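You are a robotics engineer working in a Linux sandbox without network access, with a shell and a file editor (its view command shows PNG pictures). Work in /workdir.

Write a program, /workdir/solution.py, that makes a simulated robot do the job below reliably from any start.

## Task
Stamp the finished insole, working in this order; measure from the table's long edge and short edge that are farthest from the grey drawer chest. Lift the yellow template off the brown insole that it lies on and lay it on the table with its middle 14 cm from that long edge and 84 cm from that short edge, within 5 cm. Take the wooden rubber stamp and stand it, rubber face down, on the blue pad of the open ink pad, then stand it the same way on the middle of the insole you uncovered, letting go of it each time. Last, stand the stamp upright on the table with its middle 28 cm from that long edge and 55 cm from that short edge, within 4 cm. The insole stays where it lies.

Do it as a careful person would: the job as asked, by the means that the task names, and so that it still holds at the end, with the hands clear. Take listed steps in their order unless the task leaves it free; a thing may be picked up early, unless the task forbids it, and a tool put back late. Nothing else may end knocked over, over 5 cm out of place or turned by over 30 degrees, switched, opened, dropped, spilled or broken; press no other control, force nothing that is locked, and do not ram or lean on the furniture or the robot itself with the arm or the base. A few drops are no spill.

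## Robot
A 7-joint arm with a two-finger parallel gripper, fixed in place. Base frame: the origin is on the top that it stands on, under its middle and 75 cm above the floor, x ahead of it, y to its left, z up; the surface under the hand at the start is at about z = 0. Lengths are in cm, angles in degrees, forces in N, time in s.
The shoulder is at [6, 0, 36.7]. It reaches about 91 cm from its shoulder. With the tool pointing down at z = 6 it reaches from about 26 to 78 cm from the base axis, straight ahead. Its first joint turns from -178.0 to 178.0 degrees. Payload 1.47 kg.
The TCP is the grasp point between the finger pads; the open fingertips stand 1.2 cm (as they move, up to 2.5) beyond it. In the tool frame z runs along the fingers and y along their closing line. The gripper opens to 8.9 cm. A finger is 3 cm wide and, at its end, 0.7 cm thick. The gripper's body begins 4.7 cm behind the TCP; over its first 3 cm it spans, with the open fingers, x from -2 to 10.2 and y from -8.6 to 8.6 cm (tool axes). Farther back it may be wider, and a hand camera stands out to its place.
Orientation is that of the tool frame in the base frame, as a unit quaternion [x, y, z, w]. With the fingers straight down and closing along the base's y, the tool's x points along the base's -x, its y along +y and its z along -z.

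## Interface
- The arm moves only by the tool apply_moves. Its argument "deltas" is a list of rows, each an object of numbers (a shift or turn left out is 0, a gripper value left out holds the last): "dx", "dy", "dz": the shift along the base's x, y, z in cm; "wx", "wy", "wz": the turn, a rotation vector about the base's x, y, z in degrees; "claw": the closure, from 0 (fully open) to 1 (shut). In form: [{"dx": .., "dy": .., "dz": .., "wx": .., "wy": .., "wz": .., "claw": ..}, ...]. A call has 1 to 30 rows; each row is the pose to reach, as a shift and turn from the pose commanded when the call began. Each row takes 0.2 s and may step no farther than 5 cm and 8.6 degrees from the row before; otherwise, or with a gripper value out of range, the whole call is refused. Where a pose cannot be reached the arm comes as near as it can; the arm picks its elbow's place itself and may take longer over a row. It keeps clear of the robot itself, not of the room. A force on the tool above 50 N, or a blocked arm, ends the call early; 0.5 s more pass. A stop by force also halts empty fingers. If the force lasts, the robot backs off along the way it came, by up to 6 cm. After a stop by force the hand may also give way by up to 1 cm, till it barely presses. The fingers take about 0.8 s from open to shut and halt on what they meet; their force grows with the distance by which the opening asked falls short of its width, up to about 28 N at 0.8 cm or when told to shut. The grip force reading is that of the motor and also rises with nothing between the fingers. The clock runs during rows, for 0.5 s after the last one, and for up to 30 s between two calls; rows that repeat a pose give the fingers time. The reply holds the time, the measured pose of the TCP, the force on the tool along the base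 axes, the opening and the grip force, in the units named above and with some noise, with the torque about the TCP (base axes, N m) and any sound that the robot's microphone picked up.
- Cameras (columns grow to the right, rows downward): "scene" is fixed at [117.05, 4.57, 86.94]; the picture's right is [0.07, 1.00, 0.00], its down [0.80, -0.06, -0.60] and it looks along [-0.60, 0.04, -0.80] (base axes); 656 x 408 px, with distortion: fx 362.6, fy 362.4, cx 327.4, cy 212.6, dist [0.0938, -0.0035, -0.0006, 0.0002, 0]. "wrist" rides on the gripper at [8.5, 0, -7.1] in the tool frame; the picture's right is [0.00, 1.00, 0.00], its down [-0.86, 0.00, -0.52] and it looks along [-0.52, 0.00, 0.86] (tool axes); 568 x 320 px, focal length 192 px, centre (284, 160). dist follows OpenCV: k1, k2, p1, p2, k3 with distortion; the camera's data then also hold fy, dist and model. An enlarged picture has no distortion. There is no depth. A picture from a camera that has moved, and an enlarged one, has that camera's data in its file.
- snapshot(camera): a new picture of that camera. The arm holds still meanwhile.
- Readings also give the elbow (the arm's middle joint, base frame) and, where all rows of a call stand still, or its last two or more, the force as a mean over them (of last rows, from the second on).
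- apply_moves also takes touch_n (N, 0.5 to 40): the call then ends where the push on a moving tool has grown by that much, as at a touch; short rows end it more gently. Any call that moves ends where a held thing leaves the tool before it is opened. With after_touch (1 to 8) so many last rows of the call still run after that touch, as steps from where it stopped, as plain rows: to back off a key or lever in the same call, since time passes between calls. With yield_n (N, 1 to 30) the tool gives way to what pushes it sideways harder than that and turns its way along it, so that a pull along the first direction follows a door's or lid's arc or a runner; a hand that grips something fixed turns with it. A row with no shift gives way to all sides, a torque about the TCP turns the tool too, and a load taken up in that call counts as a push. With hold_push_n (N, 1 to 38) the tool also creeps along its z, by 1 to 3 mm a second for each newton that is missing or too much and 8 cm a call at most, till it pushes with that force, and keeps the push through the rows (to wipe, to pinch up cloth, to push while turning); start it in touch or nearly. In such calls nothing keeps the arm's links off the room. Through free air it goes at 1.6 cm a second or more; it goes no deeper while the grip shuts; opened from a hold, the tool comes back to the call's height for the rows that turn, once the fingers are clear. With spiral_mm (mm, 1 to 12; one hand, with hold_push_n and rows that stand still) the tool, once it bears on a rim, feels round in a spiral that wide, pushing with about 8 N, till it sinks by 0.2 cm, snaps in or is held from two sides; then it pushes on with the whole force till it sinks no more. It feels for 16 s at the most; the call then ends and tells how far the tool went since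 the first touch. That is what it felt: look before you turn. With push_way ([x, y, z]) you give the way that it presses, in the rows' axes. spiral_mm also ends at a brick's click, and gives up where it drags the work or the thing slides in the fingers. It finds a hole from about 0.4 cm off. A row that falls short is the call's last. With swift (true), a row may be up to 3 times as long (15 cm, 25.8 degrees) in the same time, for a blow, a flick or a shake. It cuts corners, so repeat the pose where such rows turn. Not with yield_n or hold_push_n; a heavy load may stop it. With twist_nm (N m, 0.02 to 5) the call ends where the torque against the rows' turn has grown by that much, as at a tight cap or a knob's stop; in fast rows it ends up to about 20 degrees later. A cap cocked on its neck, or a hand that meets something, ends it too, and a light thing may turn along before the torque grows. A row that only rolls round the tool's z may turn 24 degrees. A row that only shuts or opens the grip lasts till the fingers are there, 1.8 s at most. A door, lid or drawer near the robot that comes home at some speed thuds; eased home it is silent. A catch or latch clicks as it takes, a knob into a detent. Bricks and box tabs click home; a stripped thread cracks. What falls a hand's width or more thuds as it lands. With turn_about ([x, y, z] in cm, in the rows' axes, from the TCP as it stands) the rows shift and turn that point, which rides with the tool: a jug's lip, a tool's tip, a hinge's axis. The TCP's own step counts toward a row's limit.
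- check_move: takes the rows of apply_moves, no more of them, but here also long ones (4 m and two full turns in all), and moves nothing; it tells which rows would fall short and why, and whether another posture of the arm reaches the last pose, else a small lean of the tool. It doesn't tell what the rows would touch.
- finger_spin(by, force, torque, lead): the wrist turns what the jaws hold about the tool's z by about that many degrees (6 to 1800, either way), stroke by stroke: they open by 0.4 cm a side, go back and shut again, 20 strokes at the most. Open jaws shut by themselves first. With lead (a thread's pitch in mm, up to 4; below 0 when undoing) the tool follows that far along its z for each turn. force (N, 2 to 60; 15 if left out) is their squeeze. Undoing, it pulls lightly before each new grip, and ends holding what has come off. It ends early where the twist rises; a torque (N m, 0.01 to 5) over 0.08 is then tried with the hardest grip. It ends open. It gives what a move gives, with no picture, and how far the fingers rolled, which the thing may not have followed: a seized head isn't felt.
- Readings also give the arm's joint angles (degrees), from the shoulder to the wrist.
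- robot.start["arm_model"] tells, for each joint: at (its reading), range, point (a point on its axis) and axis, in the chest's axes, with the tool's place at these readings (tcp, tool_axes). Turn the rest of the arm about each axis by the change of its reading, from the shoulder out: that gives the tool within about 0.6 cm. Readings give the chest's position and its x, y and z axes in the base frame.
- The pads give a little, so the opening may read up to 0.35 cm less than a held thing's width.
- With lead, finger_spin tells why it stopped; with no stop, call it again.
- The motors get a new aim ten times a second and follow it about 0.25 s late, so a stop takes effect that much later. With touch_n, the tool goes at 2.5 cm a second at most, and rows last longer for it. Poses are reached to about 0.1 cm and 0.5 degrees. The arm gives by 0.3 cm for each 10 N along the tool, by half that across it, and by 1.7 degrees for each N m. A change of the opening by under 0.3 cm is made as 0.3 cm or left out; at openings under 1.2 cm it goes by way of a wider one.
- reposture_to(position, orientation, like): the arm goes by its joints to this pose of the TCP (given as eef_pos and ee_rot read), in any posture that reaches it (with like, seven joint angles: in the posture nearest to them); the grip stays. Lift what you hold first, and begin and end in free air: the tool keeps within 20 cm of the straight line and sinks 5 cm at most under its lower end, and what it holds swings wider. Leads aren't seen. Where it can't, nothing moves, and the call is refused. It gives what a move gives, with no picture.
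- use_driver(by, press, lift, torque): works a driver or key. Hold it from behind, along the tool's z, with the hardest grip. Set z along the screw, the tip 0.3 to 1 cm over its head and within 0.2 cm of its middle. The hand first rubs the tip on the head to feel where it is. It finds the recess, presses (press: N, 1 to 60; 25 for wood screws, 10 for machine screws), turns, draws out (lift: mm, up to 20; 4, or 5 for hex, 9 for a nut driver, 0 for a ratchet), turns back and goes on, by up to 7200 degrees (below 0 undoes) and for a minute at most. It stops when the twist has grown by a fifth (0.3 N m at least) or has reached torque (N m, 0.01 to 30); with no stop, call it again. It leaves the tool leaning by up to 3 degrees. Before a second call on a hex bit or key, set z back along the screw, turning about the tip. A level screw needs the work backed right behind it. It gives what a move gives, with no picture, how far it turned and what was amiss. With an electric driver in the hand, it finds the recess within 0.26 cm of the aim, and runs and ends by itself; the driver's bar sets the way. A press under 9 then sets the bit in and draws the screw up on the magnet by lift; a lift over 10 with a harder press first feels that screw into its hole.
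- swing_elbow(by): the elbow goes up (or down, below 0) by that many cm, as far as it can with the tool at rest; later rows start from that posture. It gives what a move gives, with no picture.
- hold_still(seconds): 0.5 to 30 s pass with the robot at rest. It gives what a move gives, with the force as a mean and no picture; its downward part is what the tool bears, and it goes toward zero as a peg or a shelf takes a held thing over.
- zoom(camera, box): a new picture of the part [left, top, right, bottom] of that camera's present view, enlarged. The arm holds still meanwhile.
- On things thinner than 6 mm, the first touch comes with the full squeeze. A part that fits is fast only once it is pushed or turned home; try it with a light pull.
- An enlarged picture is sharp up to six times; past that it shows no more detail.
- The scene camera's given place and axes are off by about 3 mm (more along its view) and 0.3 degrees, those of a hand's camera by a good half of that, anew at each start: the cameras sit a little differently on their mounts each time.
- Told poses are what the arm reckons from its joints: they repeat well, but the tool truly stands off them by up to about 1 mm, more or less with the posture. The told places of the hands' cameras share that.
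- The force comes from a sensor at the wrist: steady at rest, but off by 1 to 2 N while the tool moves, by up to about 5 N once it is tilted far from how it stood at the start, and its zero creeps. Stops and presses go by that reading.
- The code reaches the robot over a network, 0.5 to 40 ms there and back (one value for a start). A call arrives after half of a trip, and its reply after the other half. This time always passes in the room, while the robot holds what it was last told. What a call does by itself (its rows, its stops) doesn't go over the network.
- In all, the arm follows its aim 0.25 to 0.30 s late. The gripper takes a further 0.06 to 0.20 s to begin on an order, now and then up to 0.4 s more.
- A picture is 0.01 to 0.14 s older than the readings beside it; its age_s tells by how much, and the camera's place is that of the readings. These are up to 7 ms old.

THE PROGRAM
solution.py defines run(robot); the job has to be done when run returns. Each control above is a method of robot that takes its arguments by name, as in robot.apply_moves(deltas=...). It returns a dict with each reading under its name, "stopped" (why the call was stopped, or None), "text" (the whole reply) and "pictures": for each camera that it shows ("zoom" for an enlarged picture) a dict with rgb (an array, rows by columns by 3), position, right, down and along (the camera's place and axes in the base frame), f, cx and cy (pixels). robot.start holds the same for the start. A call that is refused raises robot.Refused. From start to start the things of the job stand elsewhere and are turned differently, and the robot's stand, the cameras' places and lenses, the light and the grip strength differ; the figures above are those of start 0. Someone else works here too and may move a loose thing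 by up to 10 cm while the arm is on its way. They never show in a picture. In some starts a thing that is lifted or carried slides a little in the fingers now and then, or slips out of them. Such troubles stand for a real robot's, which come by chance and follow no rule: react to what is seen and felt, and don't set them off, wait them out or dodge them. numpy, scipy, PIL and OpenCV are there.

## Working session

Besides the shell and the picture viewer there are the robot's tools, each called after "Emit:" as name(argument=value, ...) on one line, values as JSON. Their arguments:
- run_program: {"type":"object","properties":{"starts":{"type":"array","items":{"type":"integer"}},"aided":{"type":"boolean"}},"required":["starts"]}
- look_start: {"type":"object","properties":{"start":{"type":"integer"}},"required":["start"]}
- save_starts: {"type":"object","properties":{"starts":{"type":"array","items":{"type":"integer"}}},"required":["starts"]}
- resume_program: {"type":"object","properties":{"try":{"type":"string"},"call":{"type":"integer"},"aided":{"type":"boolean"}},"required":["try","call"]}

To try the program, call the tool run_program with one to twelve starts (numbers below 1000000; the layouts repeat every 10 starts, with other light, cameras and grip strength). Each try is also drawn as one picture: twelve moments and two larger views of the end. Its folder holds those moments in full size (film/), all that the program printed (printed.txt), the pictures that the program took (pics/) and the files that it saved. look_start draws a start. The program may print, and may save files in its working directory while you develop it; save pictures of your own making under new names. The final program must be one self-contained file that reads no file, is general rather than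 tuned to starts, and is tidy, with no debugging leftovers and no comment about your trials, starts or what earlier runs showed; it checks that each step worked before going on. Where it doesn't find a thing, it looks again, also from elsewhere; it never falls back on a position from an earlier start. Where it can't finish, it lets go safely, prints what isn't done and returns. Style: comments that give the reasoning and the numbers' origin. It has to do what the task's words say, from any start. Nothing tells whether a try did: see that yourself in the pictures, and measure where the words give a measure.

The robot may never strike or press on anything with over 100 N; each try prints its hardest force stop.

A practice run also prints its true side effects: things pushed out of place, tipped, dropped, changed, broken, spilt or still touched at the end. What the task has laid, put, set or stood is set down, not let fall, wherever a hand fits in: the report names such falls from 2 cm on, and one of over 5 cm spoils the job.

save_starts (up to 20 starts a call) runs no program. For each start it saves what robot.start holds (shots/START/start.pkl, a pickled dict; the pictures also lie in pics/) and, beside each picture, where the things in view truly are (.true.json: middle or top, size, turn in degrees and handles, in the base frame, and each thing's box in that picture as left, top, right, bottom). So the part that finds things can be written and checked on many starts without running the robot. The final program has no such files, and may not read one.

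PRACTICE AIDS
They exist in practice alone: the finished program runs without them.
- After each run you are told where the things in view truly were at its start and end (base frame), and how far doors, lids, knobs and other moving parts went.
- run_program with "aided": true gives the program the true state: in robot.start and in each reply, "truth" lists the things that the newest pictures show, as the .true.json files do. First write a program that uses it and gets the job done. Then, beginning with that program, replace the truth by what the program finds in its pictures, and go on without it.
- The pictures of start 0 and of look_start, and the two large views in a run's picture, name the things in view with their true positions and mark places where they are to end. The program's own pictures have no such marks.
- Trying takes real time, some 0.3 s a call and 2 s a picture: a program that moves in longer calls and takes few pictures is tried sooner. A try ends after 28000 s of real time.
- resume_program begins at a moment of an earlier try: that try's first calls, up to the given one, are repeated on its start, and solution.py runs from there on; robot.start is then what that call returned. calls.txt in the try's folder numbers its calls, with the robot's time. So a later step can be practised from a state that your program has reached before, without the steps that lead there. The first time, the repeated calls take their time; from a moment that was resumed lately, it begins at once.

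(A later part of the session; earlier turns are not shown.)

```bash
cd /workdir && ls && cat mk.sh && wc -l src/*.py && cat src/a_vis.py
```

```text
aided.py
cam.py
cl.sh
clean.py
dv.py
exp1.py
kin.py
mk.sh
mont.py
mv.py
pics
pk.py
runs
shots
solution.py
src
start0
t_col.py
t_fit.py
t_fit2.py
t_map.py
t_prof.py
t_sc.py
t_slide.py
t_top.py
t_tpl.py
t_wb.py
t_wood.py
v0.py
view
cd /workdir; cat src/a_vis.py src/b_map.py src/c_job.py > clean.py; cat clean.py "$@" > solution.py; python3 -c "compile(open('solution.py').read(),'s','exec')"
  379 src/a_vis.py
  103 src/b_map.py
  468 src/c_job.py
   51 src/dev.py
 1001 total
"""Stamp the finished insole.

Everything is measured with the wrist camera.  The things of the job are found by
fitting the outline of a small solid model to their colour in the pictures.  They
are carried low and in short steps, and every step is checked by the jaws' opening
and by a picture.  Lengths are in cm, angles in degrees, forces in N.
"""
import itertools

import cv2
import numpy as np
from scipy import ndimage, optimize
from scipy.spatial.transform import Rotation


# The task's two places, as distances from the (short, long) edge.
TEMPLATE_PLACE = (84, 14)
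STAMP_PLACE = (55, 28)

SHOULDER = np.array([6, 0, 36.7])
INSOLE_TOP = 0.8        # the insole's thickness at its middle
CARRY_HEIGHT = 2.5      # of a load's underside: just over the pad's 1.6 cm rim, so a slip is a short fall
TRAVEL_HEIGHT = 21      # of the empty TCP: well over the stacks of insoles, the tallest things in reach
TRIES = 8               # grips per step of the job


class GiveUp(Exception):
    """The job cannot be finished."""


# ---------------------------------------------------------------- geometry

def frame(position=(0, 0, 0), yaw=0.0, pitch=0.0, roll=0.0):
    """A pose as a 4 x 4 matrix: turned about z, then its own y, then its own x."""
    pose = np.eye(4)
    pose[:3, :3] = Rotation.from_euler('ZYX', [yaw, pitch, roll], degrees=True).as_matrix()
    pose[:3, 3] = position
    return pose


def shifted(pose, by):
    pose = pose.copy()
    pose[:3, 3] += by
    return pose


def placed(pose, points):
    return np.asarray(points) @ pose[:3, :3].T + pose[:3, 3]


def heading(vector):
    return np.degrees(np.arctan2(vector[1], vector[0]))


def direction(angle):
    return np.array([np.cos(np.radians(angle)), np.sin(np.radians(angle)), 0.0])


def wrap(angle, period=360):
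    return (angle + period / 2) % period - period / 2


def tilt(pose):
    return np.degrees(np.arccos(np.clip(pose[2, 2], -1, 1)))


def turn_between(a, b):
    """The rotation vector, in the base frame, that turns pose a into pose b."""
    return Rotation.from_matrix(b[:3, :3] @ a[:3, :3].T).as_rotvec(degrees=True)


def box(xs, ys, zs):
    return np.array(list(itertools.product(xs, ys, zs)), float)


def prism(outline, zs):
    return np.array([(x, y, z) for x, y in outline for z in zs], float)


def ramp(value, middle, half_width):
    """A soft threshold, from -1 below to +1 above."""
    return np.clip((value - middle) / half_width, -1, 1)


# ---------------------------------------------------------------- pictures

def finger_reach(opening):
    """How far the fingertips stand beyond the TCP: they swing on links as they close."""
    return np.interp(opening, [2.6, 4.5, 5.8, 7.1, 8.1, 8.9], [2.53, 2.38, 2.18, 1.87, 1.55, 1.24])


class View:
    """A wrist picture, turned into one map per colour: +1 is that colour, -1 is not, 0 is hidden."""

    def __init__(self, picture, hand, opening):
        self.eye = np.array(picture['position'], float)
        self.axes = np.array([picture[k] for k in ('right', 'down', 'along')], float)
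        self.focal = picture['f']
        self.centre = np.array([picture['cx'], picture['cy']], float)
        self.size = np.array(picture['rgb'].shape[1::-1])

        # The bare table is grey and fills much of every picture: it gives the white balance.
        rgb = cv2.GaussianBlur(picture['rgb'].astype(np.float32), (0, 0), 0.8) + 2
        high, low = rgb.max(2), rgb.min(2)
        grey = rgb[(high - low < 0.22 * high) & (low > 50) & (high < 235)]
        if len(grey) > 2000:
            rgb /= np.median(grey / grey.mean(1, keepdims=True), 0)
        r, g, b = rgb.transpose(2, 0, 1)

        # Two ratios that shade leaves alone.  Typical (yellow, red): table (0, 0), leather
        # (0.165, 0.21), wood (0.27, 0.22), template (0.46, 0.17), floor (0.09, 0.42).  Glare draws
        # a colour straight toward (0, 0).  The thresholds lie half way between neighbours.
        yellow, red = (g - b) / r, (r - g) / r
        lit = np.clip((high - 20) / 16, 0, 1)    # in the dark the ratios are mere grain
        template = np.minimum(ramp(yellow - red, 0.15, 0.06), ramp(r, 60, 15))
        not_template = -cv2.dilate(template, np.ones((5, 5), np.uint8))
        brown = np.minimum(ramp(red, 0.1, 0.04), not_template)
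        yellower = np.maximum(ramp(yellow - 0.8 * red, 0.043, 0.025), ramp(yellow, 0.215, 0.03))
        wood = np.minimum(yellower, brown) * lit
        floor = ramp(red - yellow, 0.17, 0.05) * lit
        blue = np.minimum(ramp((b - r) / b, 0.4, 0.1), ramp(b, 35, 10))
        table = np.minimum(ramp(-np.maximum(abs(red), abs(yellow)), -0.11, 0.04), ramp(g, 50, 10))

        self.clear = 1 - self.cover(self.gripper_pieces(hand, opening)).astype(np.float32)
        self.maps = {name: values * self.clear for name, values in dict(
            template=template, wood=wood, floor=floor, table=table,
            leather=np.minimum(brown, -floor),
            blue=blue * (wood < 0)).items()}     # the stamp may hide a part of the pad

    @staticmethod
    def gripper_pieces(hand, opening):
        """The parts of the gripper that stand in the picture, a little oversize."""
        half, tip = opening / 2, finger_reach(opening)
        pieces = [box([-2, 3.7], [-4, 4], [-7, -4.75])]
        for side in (-1, 1):
            pad = box([-1.55, 1.55], [side * (half - 0.1), side * (half + 0.9)], [tip + 0.1, tip - 4.2])
            link = box([-1.4, 1.4], [side * (half + 0.2), side * (half + 1.7)], [tip - 3.6])
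            knuckle = box([-1.4, 1.4], [side * (half - 0.3), side * (half + 3.8)], [tip - 8])
            pieces += [pad, np.vstack([link, knuckle])]
        return [placed(hand, piece) for piece in pieces]

    def project(self, points):
        """Picture coordinates (a pixel's middle is at +0.5); what lies behind lands far outside."""
        local = (points - self.eye) @ self.axes.T
        return local[..., :2] / np.maximum(local[..., 2:], 0.5) * self.focal + self.centre

    def on_plane(self, pixels, height):
        """Where the rays through these pixels meet a level plane."""
        pixels = np.asarray(pixels, float)
        rays = (pixels - self.centre) / self.focal @ self.axes[:2] + self.axes[2]
        return self.eye + rays * (height - self.eye[2]) / np.minimum(rays[..., 2:], -0.05)

    def sample(self, values, points):
        """A map's values where the points appear; 0 outside the picture."""
        col, row = np.moveaxis(self.project(points) - 0.5, -1, 0)
        return ndimage.map_coordinates(values, [row, col], order=1)

    def cover(self, pieces):
        mask = np.zeros(self.size[::-1], np.uint8)
        for piece in pieces:
            fill(mask, self.project(piece), 1)
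        return mask


def fill(mask, pixels, value):
    """Paint the convex hull of some picture points, placed to 1/16 pixel."""
    corners = (np.clip(pixels, -5000, 5000) * 16 - 8).astype(np.int32)
    cv2.fillConvexPoly(mask, cv2.convexHull(corners), value, shift=4)


# ---------------------------------------------------------------- things

class Thing:
    """A rigid thing: convex pieces in its own frame, whose origin is the middle of its underside.

    The pieces in `plain` have the thing's colour for sure; those in `printed` may have it or not.
    `rests` lists the (pitch, roll) in which it can lie, `base` is the height that it is taken to
    rest at, and `firmness` tells how much overlap it takes to give up a cm of (height, tilt).
    """

    def __init__(self, name, colour, plain, firmness, printed=(), rests=((0, 0),), base=0.0):
        self.name, self.colour, self.firmness, self.rests = name, colour, firmness, rests
        self.base = self.usual_base = base
        self.pieces = [*printed, *plain]
        self.printed = len(printed)
        self.points = np.vstack(self.pieces)
        self.cuts = np.cumsum([len(piece) for piece in self.pieces])[:-1]
        self.middle = (self.points.min(0) + self.points.max(0)) / 2
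        self.radius = np.linalg.norm(self.points - self.middle, axis=1).max()
        self.pose = None

    def centre(self, pose=None):
        return placed(self.pose if pose is None else pose, self.middle)

    def lowest(self, pose):
        return placed(pose, self.points)[:, 2].min()

    def resting(self, pose, place, height):
        """The pose, shifted so that the middle is over the place and the lowest point at the height."""
        return shifted(pose, [*(place[:2] - self.centre(pose)[:2]), height - self.lowest(pose)])

    def gap(self, a, b):
        """The farthest that any of its points lies apart between two poses."""
        return np.linalg.norm(placed(a, self.points) - placed(b, self.points), axis=1).max()

    def windows(self, views, pose, margin=2.5):
        """The views that show a fair part of the thing at this pose."""
        return [w for w in (Window(self, view, pose, margin) for view in views) if w.seen > 0.3]

    def match(self, views, pose):
        """From 0 to 1.  Of several views two must agree; in the others it may be behind something."""
        matches = sorted((w.match(pose) for w in self.windows(views, pose)), reverse=True)
        return (matches + [0.0, 0.0])[min(len(views), 2) - 1]

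    def fit(self, views, pose):
        """Move the model from this pose till its outline fits in all views; gives (pose, match)."""
        windows = self.windows(views, pose)
        if not windows:
            return pose, 0.0
        pivot = self.centre(pose)

        def moved(step):
            # Turns are counted by how far they move the rim, so that all six steps are in cm.
            turn = np.eye(4)
            turn[:3, :3] = Rotation.from_rotvec(step[3:] / self.radius).as_matrix()
            trial = shifted(turn @ shifted(pose, -pivot), pivot + step[:3])
            return shifted(trial, [0, 0, self.base + step[2] - self.lowest(trial)])

        def cost(step):
            # An outline tells little of depth and tilt: these stay as guessed unless the views insist.
            doubt = np.hypot([step[2], np.hypot(step[3], step[4])], 0.2) @ self.firmness
            sunk = max(-step[2], 0)
            trial = moved(step)
            return doubt + 0.3 * sunk + 0.001 * step @ step - np.mean([w.gain(trial) for w in windows])

        step = np.zeros(6)
        for stride in (1.0, -0.5, 0.25):
            simplex = np.vstack([np.zeros(6), stride * np.diag([1, 1, 0.4, 0.6, 0.6, 1])])
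            step = optimize.minimize(cost, step, method='Nelder-Mead', options=dict(
                initial_simplex=step + simplex, maxfev=220, xatol=0.02, fatol=1e-3)).x
        return moved(step), self.match(views, moved(step))

    def search(self, views, within):
        """Try every way of resting on every patch of the thing's colour; gives (pose, match)."""
        self.base, guesses = self.usual_base, []
        for view in views:
            count, _, stats, centres = cv2.connectedComponentsWithStats(
                (view.maps[self.colour] > 0).astype(np.uint8))
            for area, pixel in zip(stats[1:count, cv2.CC_STAT_AREA], centres[1:count]):
                place = view.on_plane(pixel + 0.5, self.base + self.middle[2])
                radius = np.sqrt(area / np.pi) * ((place - view.eye) @ view.axes[2]) / view.focal
                if within(place) and 0.2 < radius / self.radius < 1.0:
                    guesses += self.guesses(views, view, pixel + 0.5)
        guesses.sort(key=lambda guess: -guess[0])
        fits = [self.fit(views, pose) for _, pose in guesses[:8]]
        return max(fits, key=lambda fit: fit[1], default=(None, 0.0))

    def guesses(self, views, view, pixel):
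        """For each way of resting, the two yaws that suit a patch best, as (gain, pose)."""
        place = view.on_plane(pixel, self.base + self.middle[2])
        level = self.resting(frame(), place, self.base)
        own = Window(self, view, level, self.radius)
        windows = self.windows(views, level, self.radius)
        found = []
        for pitch, roll in self.rests:
            tried = []
            for yaw in range(0, 360, 15):
                pose = self.resting(frame(yaw=yaw, pitch=pitch, roll=roll), place, self.base)
                height = self.centre(pose)[2]
                pose = shifted(pose, view.on_plane(pixel, height) - view.on_plane(own.centroid(pose), height))
                tried.append((sum(w.gain(pose) for w in windows), pose))
            found += sorted(tried, key=lambda guess: -guess[0])[:2]
        return found


class Window:
    """The part of a view around a thing, rescaled so that the thing is about 130 pixels long."""

    def __init__(self, thing, view, pose, margin):
        self.thing, self.view = thing, view
        pixels = view.project(placed(pose, thing.points))
        per_cm = view.focal / max((thing.centre(pose) - view.eye) @ view.axes[2], 5)
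        self.scale = 65 / (thing.radius * per_cm)
        self.corner = np.maximum(pixels.min(0) - margin * per_cm, -view.size)
        far = np.minimum(pixels.max(0) + margin * per_cm, 2 * view.size)
        size = np.clip((far - self.corner) * self.scale, 1, 600).astype(int)
        warp = np.c_[np.eye(2) * self.scale, (0.5 - self.corner) * self.scale - 0.5]
        values = cv2.warpAffine(view.maps[thing.colour], warp, tuple(size))
        self.hits, self.misses = np.maximum(values, 0), np.maximum(-values, 0)
        inside = self.draw(pose) > 0
        self.area = max(inside.sum(), 1)
        self.seen = (values[inside] != 0).sum() / self.area

    def draw(self, pose):
        pixels = (self.view.project(placed(pose, self.thing.points)) - self.corner) * self.scale
        mask = np.zeros(self.hits.shape, np.uint8)
        for k, piece in enumerate(np.split(pixels, self.thing.cuts)):
            fill(mask, piece, 1 if k < self.thing.printed else 3)
        if self.thing.printed and (self.view.eye - pose[:3, 3]) @ pose[:3, 2] < 0:
            fill(mask, pixels[self.thing.points[:, 2] == 0], 0)   # seen from below, the rubber hides the rest
        return mask

    def centroid(self, pose):
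        moments = cv2.moments(self.draw(pose), binaryImage=True)
        return np.array([moments['m10'], moments['m01']]) / max(moments['m00'], 1) / self.scale + self.corner

    def counts(self, mask):
        """The colour inside the outline, and the lack of it on the plain pieces."""
        return [cv2.sumElems(cv2.copyTo(values, part))[0]
                for values, part in ((self.hits, mask), (self.misses, mask & 2))]

    def gain(self, pose):
        hits, misses = self.counts(self.draw(pose))
        return (hits - misses) / self.area

    def match(self, pose):
        """Overlap over union of model and colour, the colour taken from a band round the model."""
        mask = self.draw(pose)
        hits, misses = self.counts(mask)
        around, _ = self.counts(cv2.dilate(mask, np.ones((25, 25), np.uint8)))
        return hits / max(around + misses, 0.15 * self.area)


class Hold:
    """Watches a held thing.  The camera rides with the hand, so its outline must stay put."""

    def __init__(self, thing, view, hand):
        self.colour, self.first = thing.colour, view.maps[thing.colour]
        self.per_cm = view.focal / ((thing.centre() - view.eye) @ view.axes[2])
        outline = view.cover([placed(thing.pose, piece) for piece in thing.pieces])
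        # Between the jaws it is too dark for colours.
        jaws = view.cover([placed(hand, box([-1.7, 1.7], [-2, 2], [-2.5, 0.8]))])
        self.watched = (ndimage.distance_transform_edt(outline == 0) < 1.5 * self.per_cm) & (jaws == 0)

    def slide(self, view):
        """How far the outline has moved across the line of sight since the grip closed."""
        now, farthest = view.maps[self.colour], 0.0
        for one, other in ((self.first, now), (now, self.first)):
            solid = ndimage.binary_opening((one > 0.5) & self.watched, np.ones((5, 5)))
            away = ndimage.distance_transform_edt(ndimage.uniform_filter(other, 3) < -0.3)
            farthest = max(farthest, away[solid].max(initial=0))
        return farthest / self.per_cm


def make_template():
    """A plate with the shape of a foot that stands on four bent lugs; x runs from toe to heel."""
    plate = [
        [(-11.45, 0), (-11, 1.5), (-10, 2.6), (-8, 3.6), (-6, 3.95), (-4, 3.7), (-0.5, 2.3),
         (-0.5, -1.7), (-4, -3.3), (-6, -3.75), (-8, -3.55), (-10, -2.8), (-11, -1.7)],
        [(-0.5, 2.3), (1.5, 1.95), (1.5, -1.4), (-0.5, -1.7)],
        [(1.5, 1.95), (9.5, 2.05), (10.7, 1.5), (11.35, 0.1), (10.8, -1.3), (9.5, -1.85), (1.5, -1.4)]]
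    lugs = [                                    # the root at the plate, and the foot
        ([(-9, 3), (-4.8, 3.5)], [(-9.1, 4.15), (-7, 4.9), (-4.8, 5)]),
        ([(-5.7, -3.3), (-1.6, -2)], [(-5.7, -4.8), (-4.2, -4.65), (-1.6, -3.7)]),
        ([(4.4, 1.9), (6.45, 1.9)], [(4.4, 3.75), (6.45, 3.75)]),
        ([(5.25, -1.5), (7.9, -1.7)], [(5.3, -3.25), (7.9, -3.5)])]
    return Thing('template', 'template',
                 [prism(part, (0.9, 1.15)) for part in plate]
                 + [np.vstack([prism(root, [1.1]), prism(foot, (0, 0.95))]) for root, foot in lugs],
                 firmness=(0.05, 0.0))


def make_stamp():
    """A block with a turned handle; x runs along the block, and one of its long sides bears a label."""
    circle = np.array([direction(a)[:2] for a in range(0, 360, 36)])
    rings = [prism(circle * radius, [z]) for z, radius in
             ((2.0, 0.9), (3.2, 0.6), (4.6, 0.7), (5.9, 1.3), (6.9, 1.4), (7.7, 0.9))]
    handle = [np.vstack(rings[0:2]), np.vstack(rings[1:3]), np.vstack(rings[2:])]
    wood = [box(xs, [-1.37, 1.37], zs) for xs, zs in
            (([-3.05, 3.05], [1.8, 2]), ([-3.05, -2.5], [0.35, 2]), ([2.5, 3.05], [0.35, 2]))]
    whole_block = box([-3.05, 3.05], [-1.37, 1.37], [0, 2])
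    # Upright, on a long side, or on one end of the block with the knob on the table.
    return Thing('stamp', 'wood', wood + handle, firmness=(0.015, 0.02), printed=[whole_block],
                 rests=((0, 0), (0, 90), (110, 0)))


def make_pad():
    """The blue felt alone, which lies 1.4 cm above the table in its case."""
    return Thing('ink pad', 'blue', [box([-4.8, 4.8], [-2.9, 2.9], [0])], firmness=(1, 1), base=1.4)
```

```bash
cd /workdir && cat src/b_map.py src/dev.py dv.py pk.py
```

```text
def measure_insole(view, near):
    """The whole, single insole nearest to a place, as a flat Thing with x along it; or None."""
    offsets = np.arange(-28, 28, 0.2)
    grid = np.stack(np.broadcast_arrays(near[0] + offsets[:, None], near[1] + offsets, INSOLE_TOP), -1)
    labels, count = ndimage.label(
        ndimage.binary_opening(view.sample(view.maps['leather'], grid) > 0, iterations=3))
    cut_off = labels[ndimage.binary_dilation(view.sample(view.clear, grid) < 0.5, iterations=3)]
    patches = [grid[labels == k] for k in range(1, count + 1) if k not in cut_off]
    for patch in sorted(patches, key=lambda patch: np.linalg.norm(patch.mean(0) - near)):
        pose = frame(patch.mean(0), heading(np.linalg.eigh(np.cov(patch[:, :2].T))[1][:, 1]))
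        local = placed(np.linalg.inv(pose), patch)
        pose = pose @ frame((local.min(0) + local.max(0)) / 2)
        local = placed(np.linalg.inv(pose), patch)[:, :2].astype(np.float32)
        length, width = np.ptp(local, axis=0)
        # An insole is about 25 by 9 cm, and one that lay under the template is close to that place.
        if 22 < length < 29 and 7.5 < width < 11 and np.linalg.norm(pose[:3, 3] - near) < 17:
            slices = [local[abs(local[:, 0] - x) < length / 16] for x in np.arange(-4, 5) * length / 9]
            insole = Thing('insole', 'leather', [prism(cv2.convexHull(part)[:, 0], [0]) for part in slices],
                           firmness=(1, 1), base=INSOLE_TOP)
            insole.pose = pose
            return insole
    return None


# ---------------------------------------------------------------- the table

def find_corner(views):
    """The corner that the task measures from, with x out over the short edge and y over the long one.

    The grey drawer chest stands behind the robot and to its right, so the edges meant are the long
    one on the robot's left and the short one ahead.  They show as grey table beside red floor.
    """
    points = []
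    for view in views:
        table, floor = (cv2.morphologyEx((view.maps[name] > 0).astype(np.uint8), cv2.MORPH_OPEN,
                                         np.ones((5, 5), np.uint8)) for name in ('table', 'floor'))
        rim = table > cv2.erode(table, np.ones((3, 3), np.uint8))
        rows, cols = np.nonzero(rim & (cv2.dilate(floor, np.ones((7, 7), np.uint8)) > 0))
        points.append(view.on_plane(np.c_[cols, rows] + 0.5, 0))
    points = np.vstack(points)

    def edge(normal):
        """The fullest line across this normal: (its points, its offset)."""
        offsets = points @ normal
        bins = np.arange(15, 150, 0.25)
        counts = np.convolve(np.histogram(offsets, bins)[0], np.ones(3), 'same')
        return counts.max(), bins[counts.argmax()] + 0.125

    yaw = max(np.arange(-30, 30, 0.25), key=lambda a: edge(direction(a))[0] + edge(direction(a + 90))[0])
    (on_short, x), (on_long, y) = edge(direction(yaw)), edge(direction(yaw + 90))
    return frame(yaw=yaw) @ frame((x, y, 0)) if min(on_short, on_long) > 30 else None


class Clutter:
    """Where other things may stand on the table, in cells of 1 cm.

    Space counts as free once a picture has shown table, floor or a thing of the job through it.
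    What is left after views from several sides holds everything else, with room to spare.
    """

    def __init__(self):
        self.cells = np.moveaxis(np.mgrid[0:110, -50:50, 0.3:19], 0, -1).astype(np.float32)
        self.looks = np.zeros(self.cells.shape[:3], int)
        self.free = np.zeros(self.cells.shape[:3], bool)
        self.height = np.zeros(self.cells.shape[:2])

    def carve(self, view):
        through = np.maximum.reduce([view.maps[k] for k in ('table', 'floor', 'template', 'wood')]) > 0
        # Closing mends the seams between these colours; opening drops their specks on the stacks.
        through = cv2.morphologyEx(through.astype(np.uint8), cv2.MORPH_CLOSE, np.ones((3, 3), np.uint8))
        through = cv2.morphologyEx(through, cv2.MORPH_OPEN, np.ones((5, 5), np.uint8))
        state = view.sample((1.0 + through) * view.clear, self.cells)
        self.looks += state > 0.9
        self.free |= state > 1.9
        self.update()

    def exempt(self, thing):
        """Take out a thing that is known to be flat."""
        self.free[ndimage.binary_dilation(self.footprint(thing), iterations=2)] = True
        self.update()

    def update(self):
        solid = (self.looks >= 2) & ~self.free
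        self.height = (solid * (self.cells[..., 2] + 0.7)).max(2)
        self.close, self.near = (ndimage.maximum_filter(self.height, size) for size in (3, 9))

    def index(self, points):
        cells = np.rint(points[..., :2] - self.cells[0, 0, 0, :2]).astype(int)
        return tuple(np.moveaxis(np.clip(cells, 0, np.array(self.height.shape) - 1), -1, 0))

    def footprint(self, thing):
        mask = np.zeros(self.height.shape, np.uint8)
        for piece in thing.pieces:
            fill(mask, np.transpose(self.index(placed(thing.pose, piece)))[:, ::-1] + 0.5, 1)
        return mask > 0

    def risk(self, points):
        """A cost for having these points where they are: high within 1 cm of a thing, low within 4 cm."""
        at, z = self.index(points), points[:, 2]
        close, near = (np.clip(top + (top > 0) - z, 0, 3).sum() for top in (self.close[at], self.near[at]))
        return 0.5 * close + 0.1 * near + 20 * np.clip(-z, 0, 1).sum()


# ======== dev harness
import pickle as _pk, builtins as _b, traceback as _tb
_LOG=open('log.txt','w',buffering=1)
def L(*a): _b.print(*a,file=_LOG)
def print(*a): L('!!',*a); _b.print(*a)
class Proxy:
    def __init__(s,r):
        s._r=r; s.start=r.start; s.Refused=r.Refused; s.T={}; s.n=0; s.c=0; s.last=r.start; s.note(r.start)
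    def note(s,r):
        for t in r.get('truth',[]):
            n=t['name']+('_top' if 'top' in t else '')
            if n in('right marking template','rubber stamp','ink pad_top','right insole'):
                c=np.array(t.get('centre',t.get('top')))
                if n not in s.T or np.linalg.norm(c-s.T[n][0])>0.15 or abs(wrap(t['yaw']-s.T[n][1]))>2 or t.get('tilt')!=s.T[n][2]: L('      *',n[-8:],c,t['yaw'],t.get('tilt'))
                s.T[n]=(c,t['yaw'],t.get('tilt'))
    def __getattr__(s,k):
        def f(**kw):
            s.c+=1; r=getattr(s._r,k)(**kw)
            if 'eef_pos' in r:
                s.last=r; H=frame(r['eef_pos']); H[:3,:3]=Rotation.from_quat(r['ee_rot']).as_matrix()
                L('  #%d'%s.c,k[:5],r['t'],r['eef_pos'],'y%.0f l%.0f'%(hand_yaw(H),180-tilt(H)),'F',r['wrist_force'],'w',r['grip_width'],r['grip_force'],'j',np.round(r['joint angles']).astype(int).tolist(),(r['stopped'] or '')[:90],[x for x in r if 'out of reach' in x or 'sound' in x])
            if k=='check_move': L('  #%d'%s.c,'check',r['text'][:150].replace('\n',' '))
            s.note(r)
            if k=='snapshot':
                _pk.dump(dict(pic=r['pictures']['wrist'],T=dict(s.T),p=s.last['eef_pos'],q=s.last['ee_rot'],w=s.last['grip_width']),open(f'd{s.n:03d}_pic.pkl','wb')); L('  #%d'%s.c,'pic',s.n); s.n+=1
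            return r
        return f
def _ps(th,p):
    return 'None' if p is None else '%s ypr%s tilt %.0f'%(th.centre(p).round(2),Rotation.from_matrix(p[:3,:3]).as_euler('ZYX',degrees=True).round(),tilt(p))
def _hs(p): return 'None' if p is None else '%s y%.0f l%.0f'%(p[:3,3].round(1),hand_yaw(p),180-tilt(p))
def _wrap(cls,name,show):
    old=getattr(cls,name)
    def new(self,*a,**k):
        r=old(self,*a,**k); m=show(self,a,r)
        if m: L(name.upper(),m)
        return r
    setattr(cls,name,new)
_wrap(Thing,'search',lambda s,a,r:(s.name,_ps(s,r[0]),round(float(r[1]),2)))
_wrap(Job,'update',lambda s,a,r:(a[0].name,_ps(a[0],a[0].pose),round(float(a[0].match(a[1],a[0].pose)),2)))
_wrap(Job,'plan',lambda s,a,r:(_hs(r[0]),_ps(a[0],r[1])))
_wrap(Job,'take',lambda s,a,r:(bool(r),_ps(a[0],a[0].pose)))
_wrap(Job,'survey',lambda s,a,r:(s.corner[:2,3].round(2),_ps(s.template,s.template_goal)))
_wrap(Job,'find_insole',lambda s,a,r:_ps(s.insole,s.insole.pose))
_wrap(Job,'bring',lambda s,a,r:('done',a[0].name,round(min(a[0].gap(a[0].pose,(a[2].pose@g if len(a)>2 else g)) for g in a[1]),2)))
_wrap(Hold,'slide',lambda s,a,r:'%.2f'%r)
_run=run
def run(robot):
    try: _run(Proxy(robot))
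    except Exception: L(_tb.format_exc()); raise
import sys,glob,pickle,time,importlib.util,numpy as np,cv2
from mont import mont

exec(''.join(open('/workdir/src/'+f).read() for f in('a_vis.py','b_map.py','c_job.py')))
def loadv(f):
    d=pickle.load(open(f,'rb')); H=np.eye(4); H[:3,:3]=Rotation.from_quat(d['q']).as_matrix(); H[:3,3]=d['p']
    v=View(d['pic'],H,d['w']); v.rgb=d['pic']['rgb']; v.T=d['T']; v.H=H; v.f=f; return v
def get(run,tag):
    g=glob.glob(f'{run}/d*_{tag}.pkl'); return loadv(g[0]) if g else None
def overlay(v,things=(),s=1):
    im=cv2.resize(v.rgb[...,::-1],None,fx=s,fy=s,interpolation=cv2.INTER_CUBIC)
    def out(m,c):
        cs,_=cv2.findContours(m,cv2.RETR_LIST,cv2.CHAIN_APPROX_NONE); cv2.drawContours(im,cs,-1,c,1)
    out(cv2.resize((v.clear==0).astype(np.uint8),None,fx=s,fy=s),(255,0,255))
    for th,pose in things:
        m=np.zeros(im.shape[:2],np.uint8)
        for p in th.pieces: fill(m,v.project(placed(pose,p))*s,1)
        out(m,(0,255,0))
    return im
def hmap(h,s=5):
    im=cv2.applyColorMap((np.clip(h/20,0,1)*255).astype(np.uint8),cv2.COLORMAP_TURBO); im[h==0]=255
    im=cv2.resize(im,None,fx=s,fy=s,interpolation=0)
    for x in range(0,110,10): im[x*s,::3]=0; cv2.putText(im,str(x),(0,x*s+10),0,0.35,(0,0,0))
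    for y in range(0,100,10): im[::3,y*s]=0; cv2.putText(im,str(y-50),(y*s,10),0,0.35,(0,0,0))
    return im
RUNS=sorted(glob.glob('runs/00[678]_start*'))
import sys,pickle,cv2
from mont import mont
fs=sys.argv[3:]
s=1
mont([pickle.load(open(f,'rb'))['pic']['rgb'][...,::-1].copy() for f in fs],int(sys.argv[2]),sys.argv[1],[f[-32:] for f in fs])
```

```bash
cd /workdir && cat src/c_job.py
```

```text
# ---------------------------------------------------------------- the arm

def tool(position, yaw, lean=0.0):
    """A hand pose with level jaws.  The camera looks toward `yaw`; `lean` tips the fingers that way."""
    return frame(position, yaw, 180 - lean)


def wrist_turn(pose):
    """The hand's yaw against the arm's own direction: 180 is the middle of the last joint's range."""
    return (heading(pose[:, 1]) - 90 - heading(pose[:3, 3] - SHOULDER)) % 360


def hand_yaw(pose):
    """The hand's yaw, counted so that turning from one to another never meets the wrist's stop."""
    return heading(pose[:3, 3] - SHOULDER) + wrist_turn(pose)


def between(a, b, pace, turn):
    """Hand poses on the way from a to b, at most `pace` cm and `turn` degrees apart; b is the last."""
    yaw_a, yaw_b = hand_yaw(a), hand_yaw(b)
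    rest = frame(yaw=-yaw_a) @ a
    lean = turn_between(rest, frame(yaw=-yaw_b) @ b)
    shift = b[:3, 3] - a[:3, 3]
    count = int(max(np.linalg.norm(shift) / pace, (abs(yaw_b - yaw_a) + np.linalg.norm(lean)) / turn)) + 1
    poses = []
    for share in np.arange(1, count + 1) / count:
        pose = frame(a[:3, 3] + share * shift, yaw_a + share * (yaw_b - yaw_a))
        pose[:3, :3] = pose[:3, :3] @ Rotation.from_rotvec(share * lean, degrees=True).as_matrix() @ rest[:3, :3]
        poses.append(pose)
    return poses


def strain(pose):
    """A cost for hand poses near the end of the arm's reach or of its last joint's range."""
    # From the arm's model: joint 6 is 24.7 cm behind the TCP and 7.6 cm off the tool's axis,
    # and upper arm and forearm stretch to 65 cm.
    wrist = placed(pose, [0, 0, -24.7]) - SHOULDER
    along = wrist @ pose[:3, 2]
    stretch = np.hypot(along, np.linalg.norm(wrist - along * pose[:3, 2]) - 7.6)
    return (2 * max(stretch - 62, 0) + 0.2 * max(abs(wrist_turn(pose) - 180) - 140, 0)
            + 0.02 * (180 - tilt(pose)))


def hand_points(opening):
    """Points on the outside of the hand, in the tool frame: fingertips, knuckles, camera, wrist."""
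    half = opening / 2
    return np.vstack([box([-1.5, 1.5], [-half - 0.7, half + 0.7], [finger_reach(opening)]),
                      box([-2, 2], [-half - 4.2, half + 4.2], [-4.7]),
                      box([5, 10.2], [-3, 0, 3], [-4.7]),
                      box([-5, 0, 5], [-5, 0, 5], [-12, -20])])


def backed(pose, by):
    return shifted(pose, -by * pose[:3, 2])


class Hand:
    """The robot's controls in terms of poses."""

    def __init__(self, robot):
        self.robot = robot
        self.read(robot.start)

    def read(self, reply):
        self.pose = frame(reply['eef_pos'])
        self.pose[:3, :3] = Rotation.from_quat(reply['ee_rot']).as_matrix()
        self.opening = reply['grip_width']
        return reply

    def rows(self, poses):
        return [dict(zip(('dx', 'dy', 'dz', 'wx', 'wy', 'wz'),
                         map(float, [*(pose - self.pose)[:3, 3], *turn_between(self.pose, pose)])))
                for pose in poses]

    def way(self, goals, pace, turn):
        return [pose for a, b in zip([self.pose, *goals], goals) for pose in between(a, b, pace, turn)]

    def move(self, *goals, pace=4.0, turn=7.0, **options):
        """Go through these poses by `pace` cm a row; tells whether the hand got to the last."""
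        poses = self.way(goals, pace, turn)
        for first in range(0, len(poses), 20):      # 20 rows turn by less than half a turn
            part = poses[first:first + 20]
            reply = self.read(self.robot.apply_moves(deltas=self.rows(part), **options))
            if (reply['stopped'] or np.linalg.norm((part[-1] - self.pose)[:3, 3]) > 0.7
                    or np.linalg.norm(turn_between(self.pose, part[-1])) > 4):
                return False
        return True

    def overhead(self, goal):
        """The way to a pose over the top of everything."""
        return [shifted(pose, [0, 0, max(TRAVEL_HEIGHT - pose[2, 3], 0)]) for pose in (self.pose, goal)] + [goal]

    def travel(self, goal):
        return self.move(*self.overhead(goal))

    def can_reach(self, goals):
        poses = self.way(goals, 100, 60)
        return len(poses) <= 30 and 'fall short' not in self.robot.check_move(deltas=self.rows(poses))['text']

    def jaws(self, opening):
        """Open to this width; 0 shuts them with full force."""
        self.read(self.robot.apply_moves(deltas=[{'claw': float(np.clip(1 - opening / 8.9, 0, 1))}]))

    def home(self):
        """Rise, and take a plain posture: elbow up, wrist in the middle of its range."""
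        self.move(shifted(self.pose, [0, 0, max(34 - self.pose[2, 3], 0)]))
        goal = tool([45, 10, 38], 100)
        try:
            self.read(self.robot.reposture_to(
                position=goal[:3, 3].tolist(), orientation=Rotation.from_matrix(goal[:3, :3]).as_quat().tolist(),
                like=[13, -12, 0, 122, 0, 68, 93]))
        except self.robot.Refused:
            self.move(goal)

    def look(self):
        return View(self.robot.snapshot(camera='wrist')['pictures']['wrist'], self.pose, self.opening)


# ---------------------------------------------------------------- grips

def template_grips(pose):
    """(cost, hand pose) for gripping the template from outside by the two lugs at its heel.

    The plate is too thin to hold by its edges.  The hand takes on the template's tilt, so that one
    finger reaches down to the low lug while the other clears the insole.  The fingertips end 0.2 cm
    over the lugs' feet.  With the camera over the plate, a slide is easier to see.
    """
    place = [5.85, 0.25, 0.2 + finger_reach(6.8)]
    return [(0, pose @ tool(place, 0)), (5, pose @ tool(place, 180))]


def stamp_grips(pose):
    """(cost, hand pose) for gripping the stamp by its knob, which is round: any yaw will do."""
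    knob = placed(pose, [0, 0, 6.55])
    if tilt(pose) < 15:
        # Deep in the jaws, so that the knob is still between them if it slides down to the table.
        return [(0, backed(tool(knob, yaw, lean), -0.4))
                for yaw in range(0, 360, 20) for lean in (0, -15, -30, -45)]
    grips = []
    for yaw, lean in itertools.product(heading(pose[:, 2]) + np.array([0, 180]), range(-65, 41, 15)):
        hand = tool(knob, yaw, lean)
        if hand[:3, 2] @ pose[:3, 2] < 0.1:         # not leaning over the block
            # A fallen stamp's knob is taken with the low corners of the fingertips, which then
            # stay 0.2 cm off the table.
            grips.append((0, hand @ frame([-0.6 * np.sign(lean), 0, -1.8])))
    return grips


# ---------------------------------------------------------------- the job

class Job:
    # (TCP, yaw, lean): from above, with both edges in view; then slanted, for the heights of things.
    SURVEY = [([60, 8, 45], 100, -15), ([48, -4, 34], 160, -25), ([70, 18, 27], 265, 10), ([38, 18, 27], 290, 10)]
    SWEEP = [(50 * direction(angle) + [0, 0, 42], angle + 180, -25) for angle in (45, 15, -15, -45)]

    def __init__(self, robot):
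        self.hand = Hand(robot)
        self.clutter = Clutter()
        self.template, self.stamp, self.pad = make_template(), make_stamp(), make_pad()
        self.insole = self.corner = self.uncovered = self.template_goal = None
        self.holding = False
        # Per thing: its grips, the jaws' opening on the way in, and the width that they should find.
        self.handling = {self.template: (template_grips, 8.9, 6.9), self.stamp: (stamp_grips, 6.2, 2.55)}

    # ---- looking

    def views_from(self, stations):
        views = []
        for position, yaw, lean in stations:
            self.hand.travel(tool(position, yaw, lean))
            views.append(self.hand.look())
            self.clutter.carve(views[-1])
        return views

    def views_of(self, place, yaw, height=TRAVEL_HEIGHT):
        """Two pictures from either side of a place.  At this lean the camera is 6.4 cm behind the TCP."""
        spots = [place[:2] + (6.4 * direction(yaw) + side * direction(yaw + 90))[:2] for side in (-11, 11)]
        spots = [spot * min(1, 78 / np.linalg.norm(spot)) for spot in spots]     # the arm's reach
        spots.sort(key=lambda spot: np.linalg.norm(spot - self.hand.pose[:2, 3]))
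        return self.views_from(([*spot, height], yaw, -15) for spot in spots)

    def on_table(self, points):
        return (placed(np.linalg.inv(self.corner), points)[..., :2] < 0).all(-1)

    def in_reach(self, place):
        return self.on_table(place) and 20 < np.linalg.norm(place[:2]) < 97

    def place(self, distances):
        return placed(self.corner, [-distances[0], -distances[1], 0])

    def survey(self):
        self.hand.jaws(8.9)
        self.hand.home()
        views = self.views_from(self.SURVEY)
        self.corner = find_corner(views)
        if self.corner is None:
            views += self.views_from(self.SWEEP)
            self.corner = find_corner(views)
        if self.corner is None:
            raise GiveUp("the table's edges were not found")
        for thing in (self.template, self.stamp, self.pad):
            thing.pose, match = thing.search(views, self.in_reach)
            if match < 0.6:
                self.seek(thing)
        self.uncovered = self.template.centre()
        self.template_goal = self.clear_place_for_template()

    def seek(self, thing):
        """Look over the whole table for a thing that is not where it was thought to be."""
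        for stations in (self.SWEEP, self.SURVEY):
            pose, match = thing.search(self.views_from(stations), self.in_reach)
            if match > 0.55:
                thing.pose = pose
                return
        raise GiveUp(f'the {thing.name} was not found')

    def update(self, thing, views):
        """Fit a thing where it was, else wherever else these views show it; tells whether they do."""
        pose, match = thing.fit(views, thing.pose)
        if match < 0.8:
            last = thing.centre()
            pose, match = max((pose, match), thing.search(views, lambda place: np.linalg.norm(place - last) < 20),
                              key=lambda fit: fit[1])
        if match > 0.6:
            thing.pose = pose
        return match > 0.6

    def find(self, thing):
        """Measure a thing closely, wherever it is by now; gives the views."""
        for _ in range(4):
            aim = thing.centre()
            yaw = heading(aim - SHOULDER) + 180
            if thing is self.template:              # from both of its sides, which shows its roll
                yaw += wrap(heading(thing.pose[:, 0]) - yaw, 180)
            views = self.views_of(aim, yaw)
            if not self.update(thing, views):
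                self.seek(thing)
            elif np.linalg.norm(thing.centre() - aim) < 6:
                return views
        raise GiveUp(f'the {thing.name} could not be measured')

    def find_insole(self):
        yaw = heading(self.uncovered - SHOULDER) + 180
        for stations in ([(self.uncovered + 6.4 * direction(yaw) + [0, 0, 28], yaw, -15)], self.SWEEP, self.SURVEY):
            for view in self.views_from(stations):
                self.insole = measure_insole(view, self.uncovered)
                if self.insole:
                    self.clutter.exempt(self.insole)
                    return
        raise GiveUp('the uncovered insole was not found')

    # ---- planning

    def room(self, thing):
        """For each cell, how far it is from the table's edge and from everything but this thing."""
        taken = (self.clutter.height > 0) | ~self.on_table(self.clutter.cells[:, :, 0])
        for other in (self.template, self.stamp, self.insole):
            if other and other is not thing:
                taken |= self.clutter.footprint(other)
        # The pad's open lid lies along one of its long sides.
        local = placed(np.linalg.inv(self.pad.pose), self.clutter.cells[:, :, 0])
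        taken |= (abs(local[..., :2]) < [5.5, 10.8]).all(-1)
        return ndimage.distance_transform_edt(~taken)

    def clear_place_for_template(self):
        """The task leaves its yaw free: turn it, and shift it by a little, to lie clear of everything."""
        room, yaw = self.room(self.template), heading(self.template.pose[:, 0])
        options = []
        for turn, dx, dy in itertools.product(range(-90, 91, 5), (-1, 0, 1), (-1, 0, 1)):
            pose = frame(self.place(TEMPLATE_PLACE) + [dx, dy, 0], yaw + turn)
            crowding = np.maximum(3 - room[self.clutter.index(placed(pose, self.template.points))], 0)
            options.append((0.1 * (crowding ** 2).sum() + 0.02 * abs(turn) + 0.3 * np.hypot(dx, dy), pose))
        return min(options, key=lambda option: option[0])[1]

    def righting_goals(self):
        """Poses for a fallen stamp on the roomiest bare table nearby."""
        cells, pose = self.clutter.cells[:, :, 0], self.stamp.pose
        merit = (np.minimum(self.room(self.stamp), 8) - 0.15 * np.linalg.norm(cells - self.stamp.centre(), axis=2)
                 - 0.3 * np.maximum(abs(np.linalg.norm(cells, axis=2) - 58) - 12, 0))
        spot = cells[np.unravel_index(merit.argmax(), merit.shape)]
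        # One that lay on its end is turned by a quarter turn only; from there it rocks onto its face.
        fallen = heading(pose[:, 2])
        righted = frame(pitch=-min(tilt(pose), 95)) @ frame(yaw=-fallen) @ pose
        return [self.stamp.resting(frame(yaw=yaw) @ righted, spot, 0) for yaw in range(0, 360, 20)]

    def route(self, thing, start, held, goal):
        """(cost, hand poses) for a load: up, then level in 4 cm steps, bowing out round what is in the way."""
        def lifted(pose):
            return shifted(pose, [0, 0, CARRY_HEIGHT - thing.lowest(pose @ held)])

        end = goal @ np.linalg.inv(held)
        straight = [lifted(pose) for pose in (start, *between(start, end, 4.0, 25))]
        points = np.vstack([hand_points(self.handling[thing][2]), placed(held, thing.points[::4])])
        sideways = direction(heading((end - start)[:3, 3]) + 90)
        options = []
        for bow in (0, -3, 3, -6, 6, -9, 9):
            poses = [shifted(pose, bow * np.sin(angle) * sideways)
                     for pose, angle in zip(straight, np.linspace(0, np.pi, len(straight)))]
            costs = [self.clutter.risk(placed(pose, points)) + strain(pose) for pose in poses]
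            options.append((max(costs) + np.mean(costs) + 0.1 * abs(bow), poses))
        return min(options, key=lambda option: option[0])

    def plan(self, thing, goals):
        """The grip and the goal that keep the hand farthest from trouble, as far as the arm can do them."""
        grips, opening, _ = self.handling[thing]
        points = hand_points(opening)

        def unease(pose):
            return strain(pose) + sum(self.clutter.risk(placed(at, points)) for at in (pose, backed(pose, 6)))

        pairs = []
        for cost, grip in grips(thing.pose):
            held = np.linalg.inv(grip) @ thing.pose
            cost += unease(grip) + 0.002 * abs(wrist_turn(grip) - 180)
            for goal in goals:
                end = goal @ np.linalg.inv(held)
                pairs.append((cost + unease(end) + 0.004 * abs(hand_yaw(end) - hand_yaw(grip)), grip, held, goal))
        plans = []
        for cost, grip, held, goal in sorted(pairs, key=lambda pair: pair[0])[:25]:
            more, poses = self.route(thing, grip, held, goal)
            plans.append((cost + more, grip, goal, [grip, *poses, goal @ np.linalg.inv(held)]))
        for _, grip, goal, poses in sorted(plans, key=lambda plan: plan[0]):
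            if self.hand.can_reach(self.hand.overhead(backed(grip, 6)) + poses):
                return grip, goal
        return None, None

    # ---- handling

    def take(self, thing, grip, views):
        """Close in on a thing and grip it; tells whether the jaws hold it as meant."""
        _, opening, width = self.handling[thing]
        self.hand.jaws(opening)
        if not self.hand.travel(backed(grip, 6)):
            return False
        # A last look: someone may have moved it since.
        view = self.hand.look()
        if thing.match([view], thing.pose) < 0.55:
            return False
        pose, _ = thing.fit([*views, view], thing.pose)
        grip = shifted(grip, thing.centre(pose) - thing.centre())
        thing.pose = shifted(thing.pose, thing.centre(pose) - thing.centre())
        self.hand.move(backed(grip, 5.5), grip, pace=0.5, touch_n=4)
        if np.linalg.norm((grip - self.hand.pose)[:3, 3]) > 0.6:
            return False
        self.hand.jaws(0)
        # The jaws have centred it between them.
        off_centre = (thing.pose - self.hand.pose)[:3, 3] @ self.hand.pose[:3, 1] - (thing.pose - grip)[:3, 3] @ grip[:3, 1]
        thing.pose = shifted(thing.pose, -off_centre * self.hand.pose[:3, 1])
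        self.holding = abs(self.hand.opening - width) < 0.45
        return self.holding

    def carry(self, thing, goal, target):
        """Carry the held thing to the goal, or as far as is safe, and lower it till it touches."""
        hand = self.hand
        held, width = np.linalg.inv(hand.pose) @ thing.pose, hand.opening
        hold, room = Hold(thing, hand.look(), hand.pose), self.room(thing)
        start, slid = thing.centre(), False
        _, poses = self.route(thing, hand.pose, held, goal)
        while poses:
            arrived = hand.move(poses.pop(0), pace=1.2, turn=5)
            thing.pose = hand.pose @ held
            if hand.opening < width - 1.5:
                print(f'The {thing.name} slipped out of the fingers.')
                self.holding = False
                return
            if not arrived:
                break
            view = hand.look()
            if not slid and (hold.slide(view) > 0.45 or abs(hand.opening - width) > 0.3):
                print(f'The {thing.name} slid in the fingers.')
                slid = True
                # It may hang as low as the table now; over other things it must go on higher.
                poses = [shifted(pose, [0, 0, 2]) for pose in (hand.pose, *poses)]
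            at_start = np.linalg.norm((thing.centre() - start)[:2]) < 1
            if slid and (at_start or room[self.clutter.index(placed(thing.pose, thing.points))].min() > 1):
                break                               # a good place to set it down and grip it anew
            if target and not slid and self.has_moved(target, view):
                print(f'The {target.name} was moved.')
                goal = frame(target.centre(), heading(goal[:, 0])
                             + wrap(heading(target.pose[:, 0]) - heading(goal[:, 0]), 180))
                _, poses = self.route(thing, hand.pose, held, goal)
        self.lower(thing.lowest(thing.pose))
        thing.pose = hand.pose @ held
        thing.base = goal[2, 3] if target and not poses else 0.0

    def has_moved(self, target, view):
        """Whether this view shows the target well, and somewhere else; if so, its pose is renewed."""
        last = target.pose
        if target.windows([view], last) and target.match([view], last) < 0.6:
            self.update(target, [view])
        return target.pose is not last

    def lower(self, height):
        """Go down slowly till the load touches, at most to a little under the table's top."""
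        self.hand.move(shifted(self.hand.pose, [0, 0, -height - 0.6]), pace=0.3, touch_n=3)

    def let_go(self, opening):
        self.hand.jaws(opening)
        self.holding = False
        self.hand.move(backed(self.hand.pose, 6), pace=2)

    def bring(self, thing, goals, target=None):
        """Put a thing at one of the goals, which are given in the target's frame if there is one.

        Each round begins with a close look, so the step ends only when the thing is seen standing
        there by itself, and a slip, a miss or someone else's doing just makes for another round.
        """
        for tries_left in range(TRIES, -1, -1):
            views = self.find(thing)
            if target and np.linalg.norm(thing.centre() - target.centre()) < 15 and not self.update(target, views):
                self.find(target)
                views = self.find(thing)
            options = [target.pose @ goal for goal in goals] if target else goals
            # No point of it more than 1.7 cm off: the stamp's face is then within the pad's felt.
            if min(thing.gap(thing.pose, goal) for goal in options) < 1.7:
                return
            if not tries_left:
                break
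            fallen = thing is self.stamp and tilt(thing.pose) >= 15
            grip, goal = self.plan(thing, self.righting_goals() if fallen else options)
            if grip is None:
                self.hand.home()
                continue
            if self.take(thing, grip, views):
                self.carry(thing, goal, None if fallen else target)
            self.let_go(self.handling[thing][1])
        raise GiveUp(f'the {thing.name} could not be put in its place')

    # ---- the steps of the task

    def lay_template(self):
        self.bring(self.template, [self.template_goal])

    def stand_stamp_on(self, target):
        """Lengthwise, so that the whole face bears on it."""
        self.bring(self.stamp, [frame(yaw=0), frame(yaw=180)], target)

    def stand_stamp_away(self):
        self.bring(self.stamp, [frame(self.place(STAMP_PLACE), yaw) for yaw in range(0, 360, 20)])

    def stop_safely(self):
        if self.holding:
            self.lower(CARRY_HEIGHT + 2)
            self.let_go(8.9)
        self.hand.travel(self.hand.overhead(self.hand.pose)[0])


def run(robot):
    job = Job(robot)
    steps = [
        ('find the table and the things', job.survey),
        ('lay the template aside', job.lay_template),
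        ('find the uncovered insole', job.find_insole),
        ('stand the stamp on the ink pad', lambda: job.stand_stamp_on(job.pad)),
        ('stand the stamp on the insole', lambda: job.stand_stamp_on(job.insole)),
        ('stand the stamp on the table', job.stand_stamp_away),
        ('see that the template still lies in its place', job.lay_template),
    ]
    try:
        while steps:
            steps[0][1]()
            steps.pop(0)
        print('The insole is stamped, and the template and the stamp are in their places.')
    except (GiveUp, robot.Refused) as reason:
        print(f'Stopped: {reason}.  Not done:', '; '.join(name for name, _ in steps))
        job.stop_safely()
```

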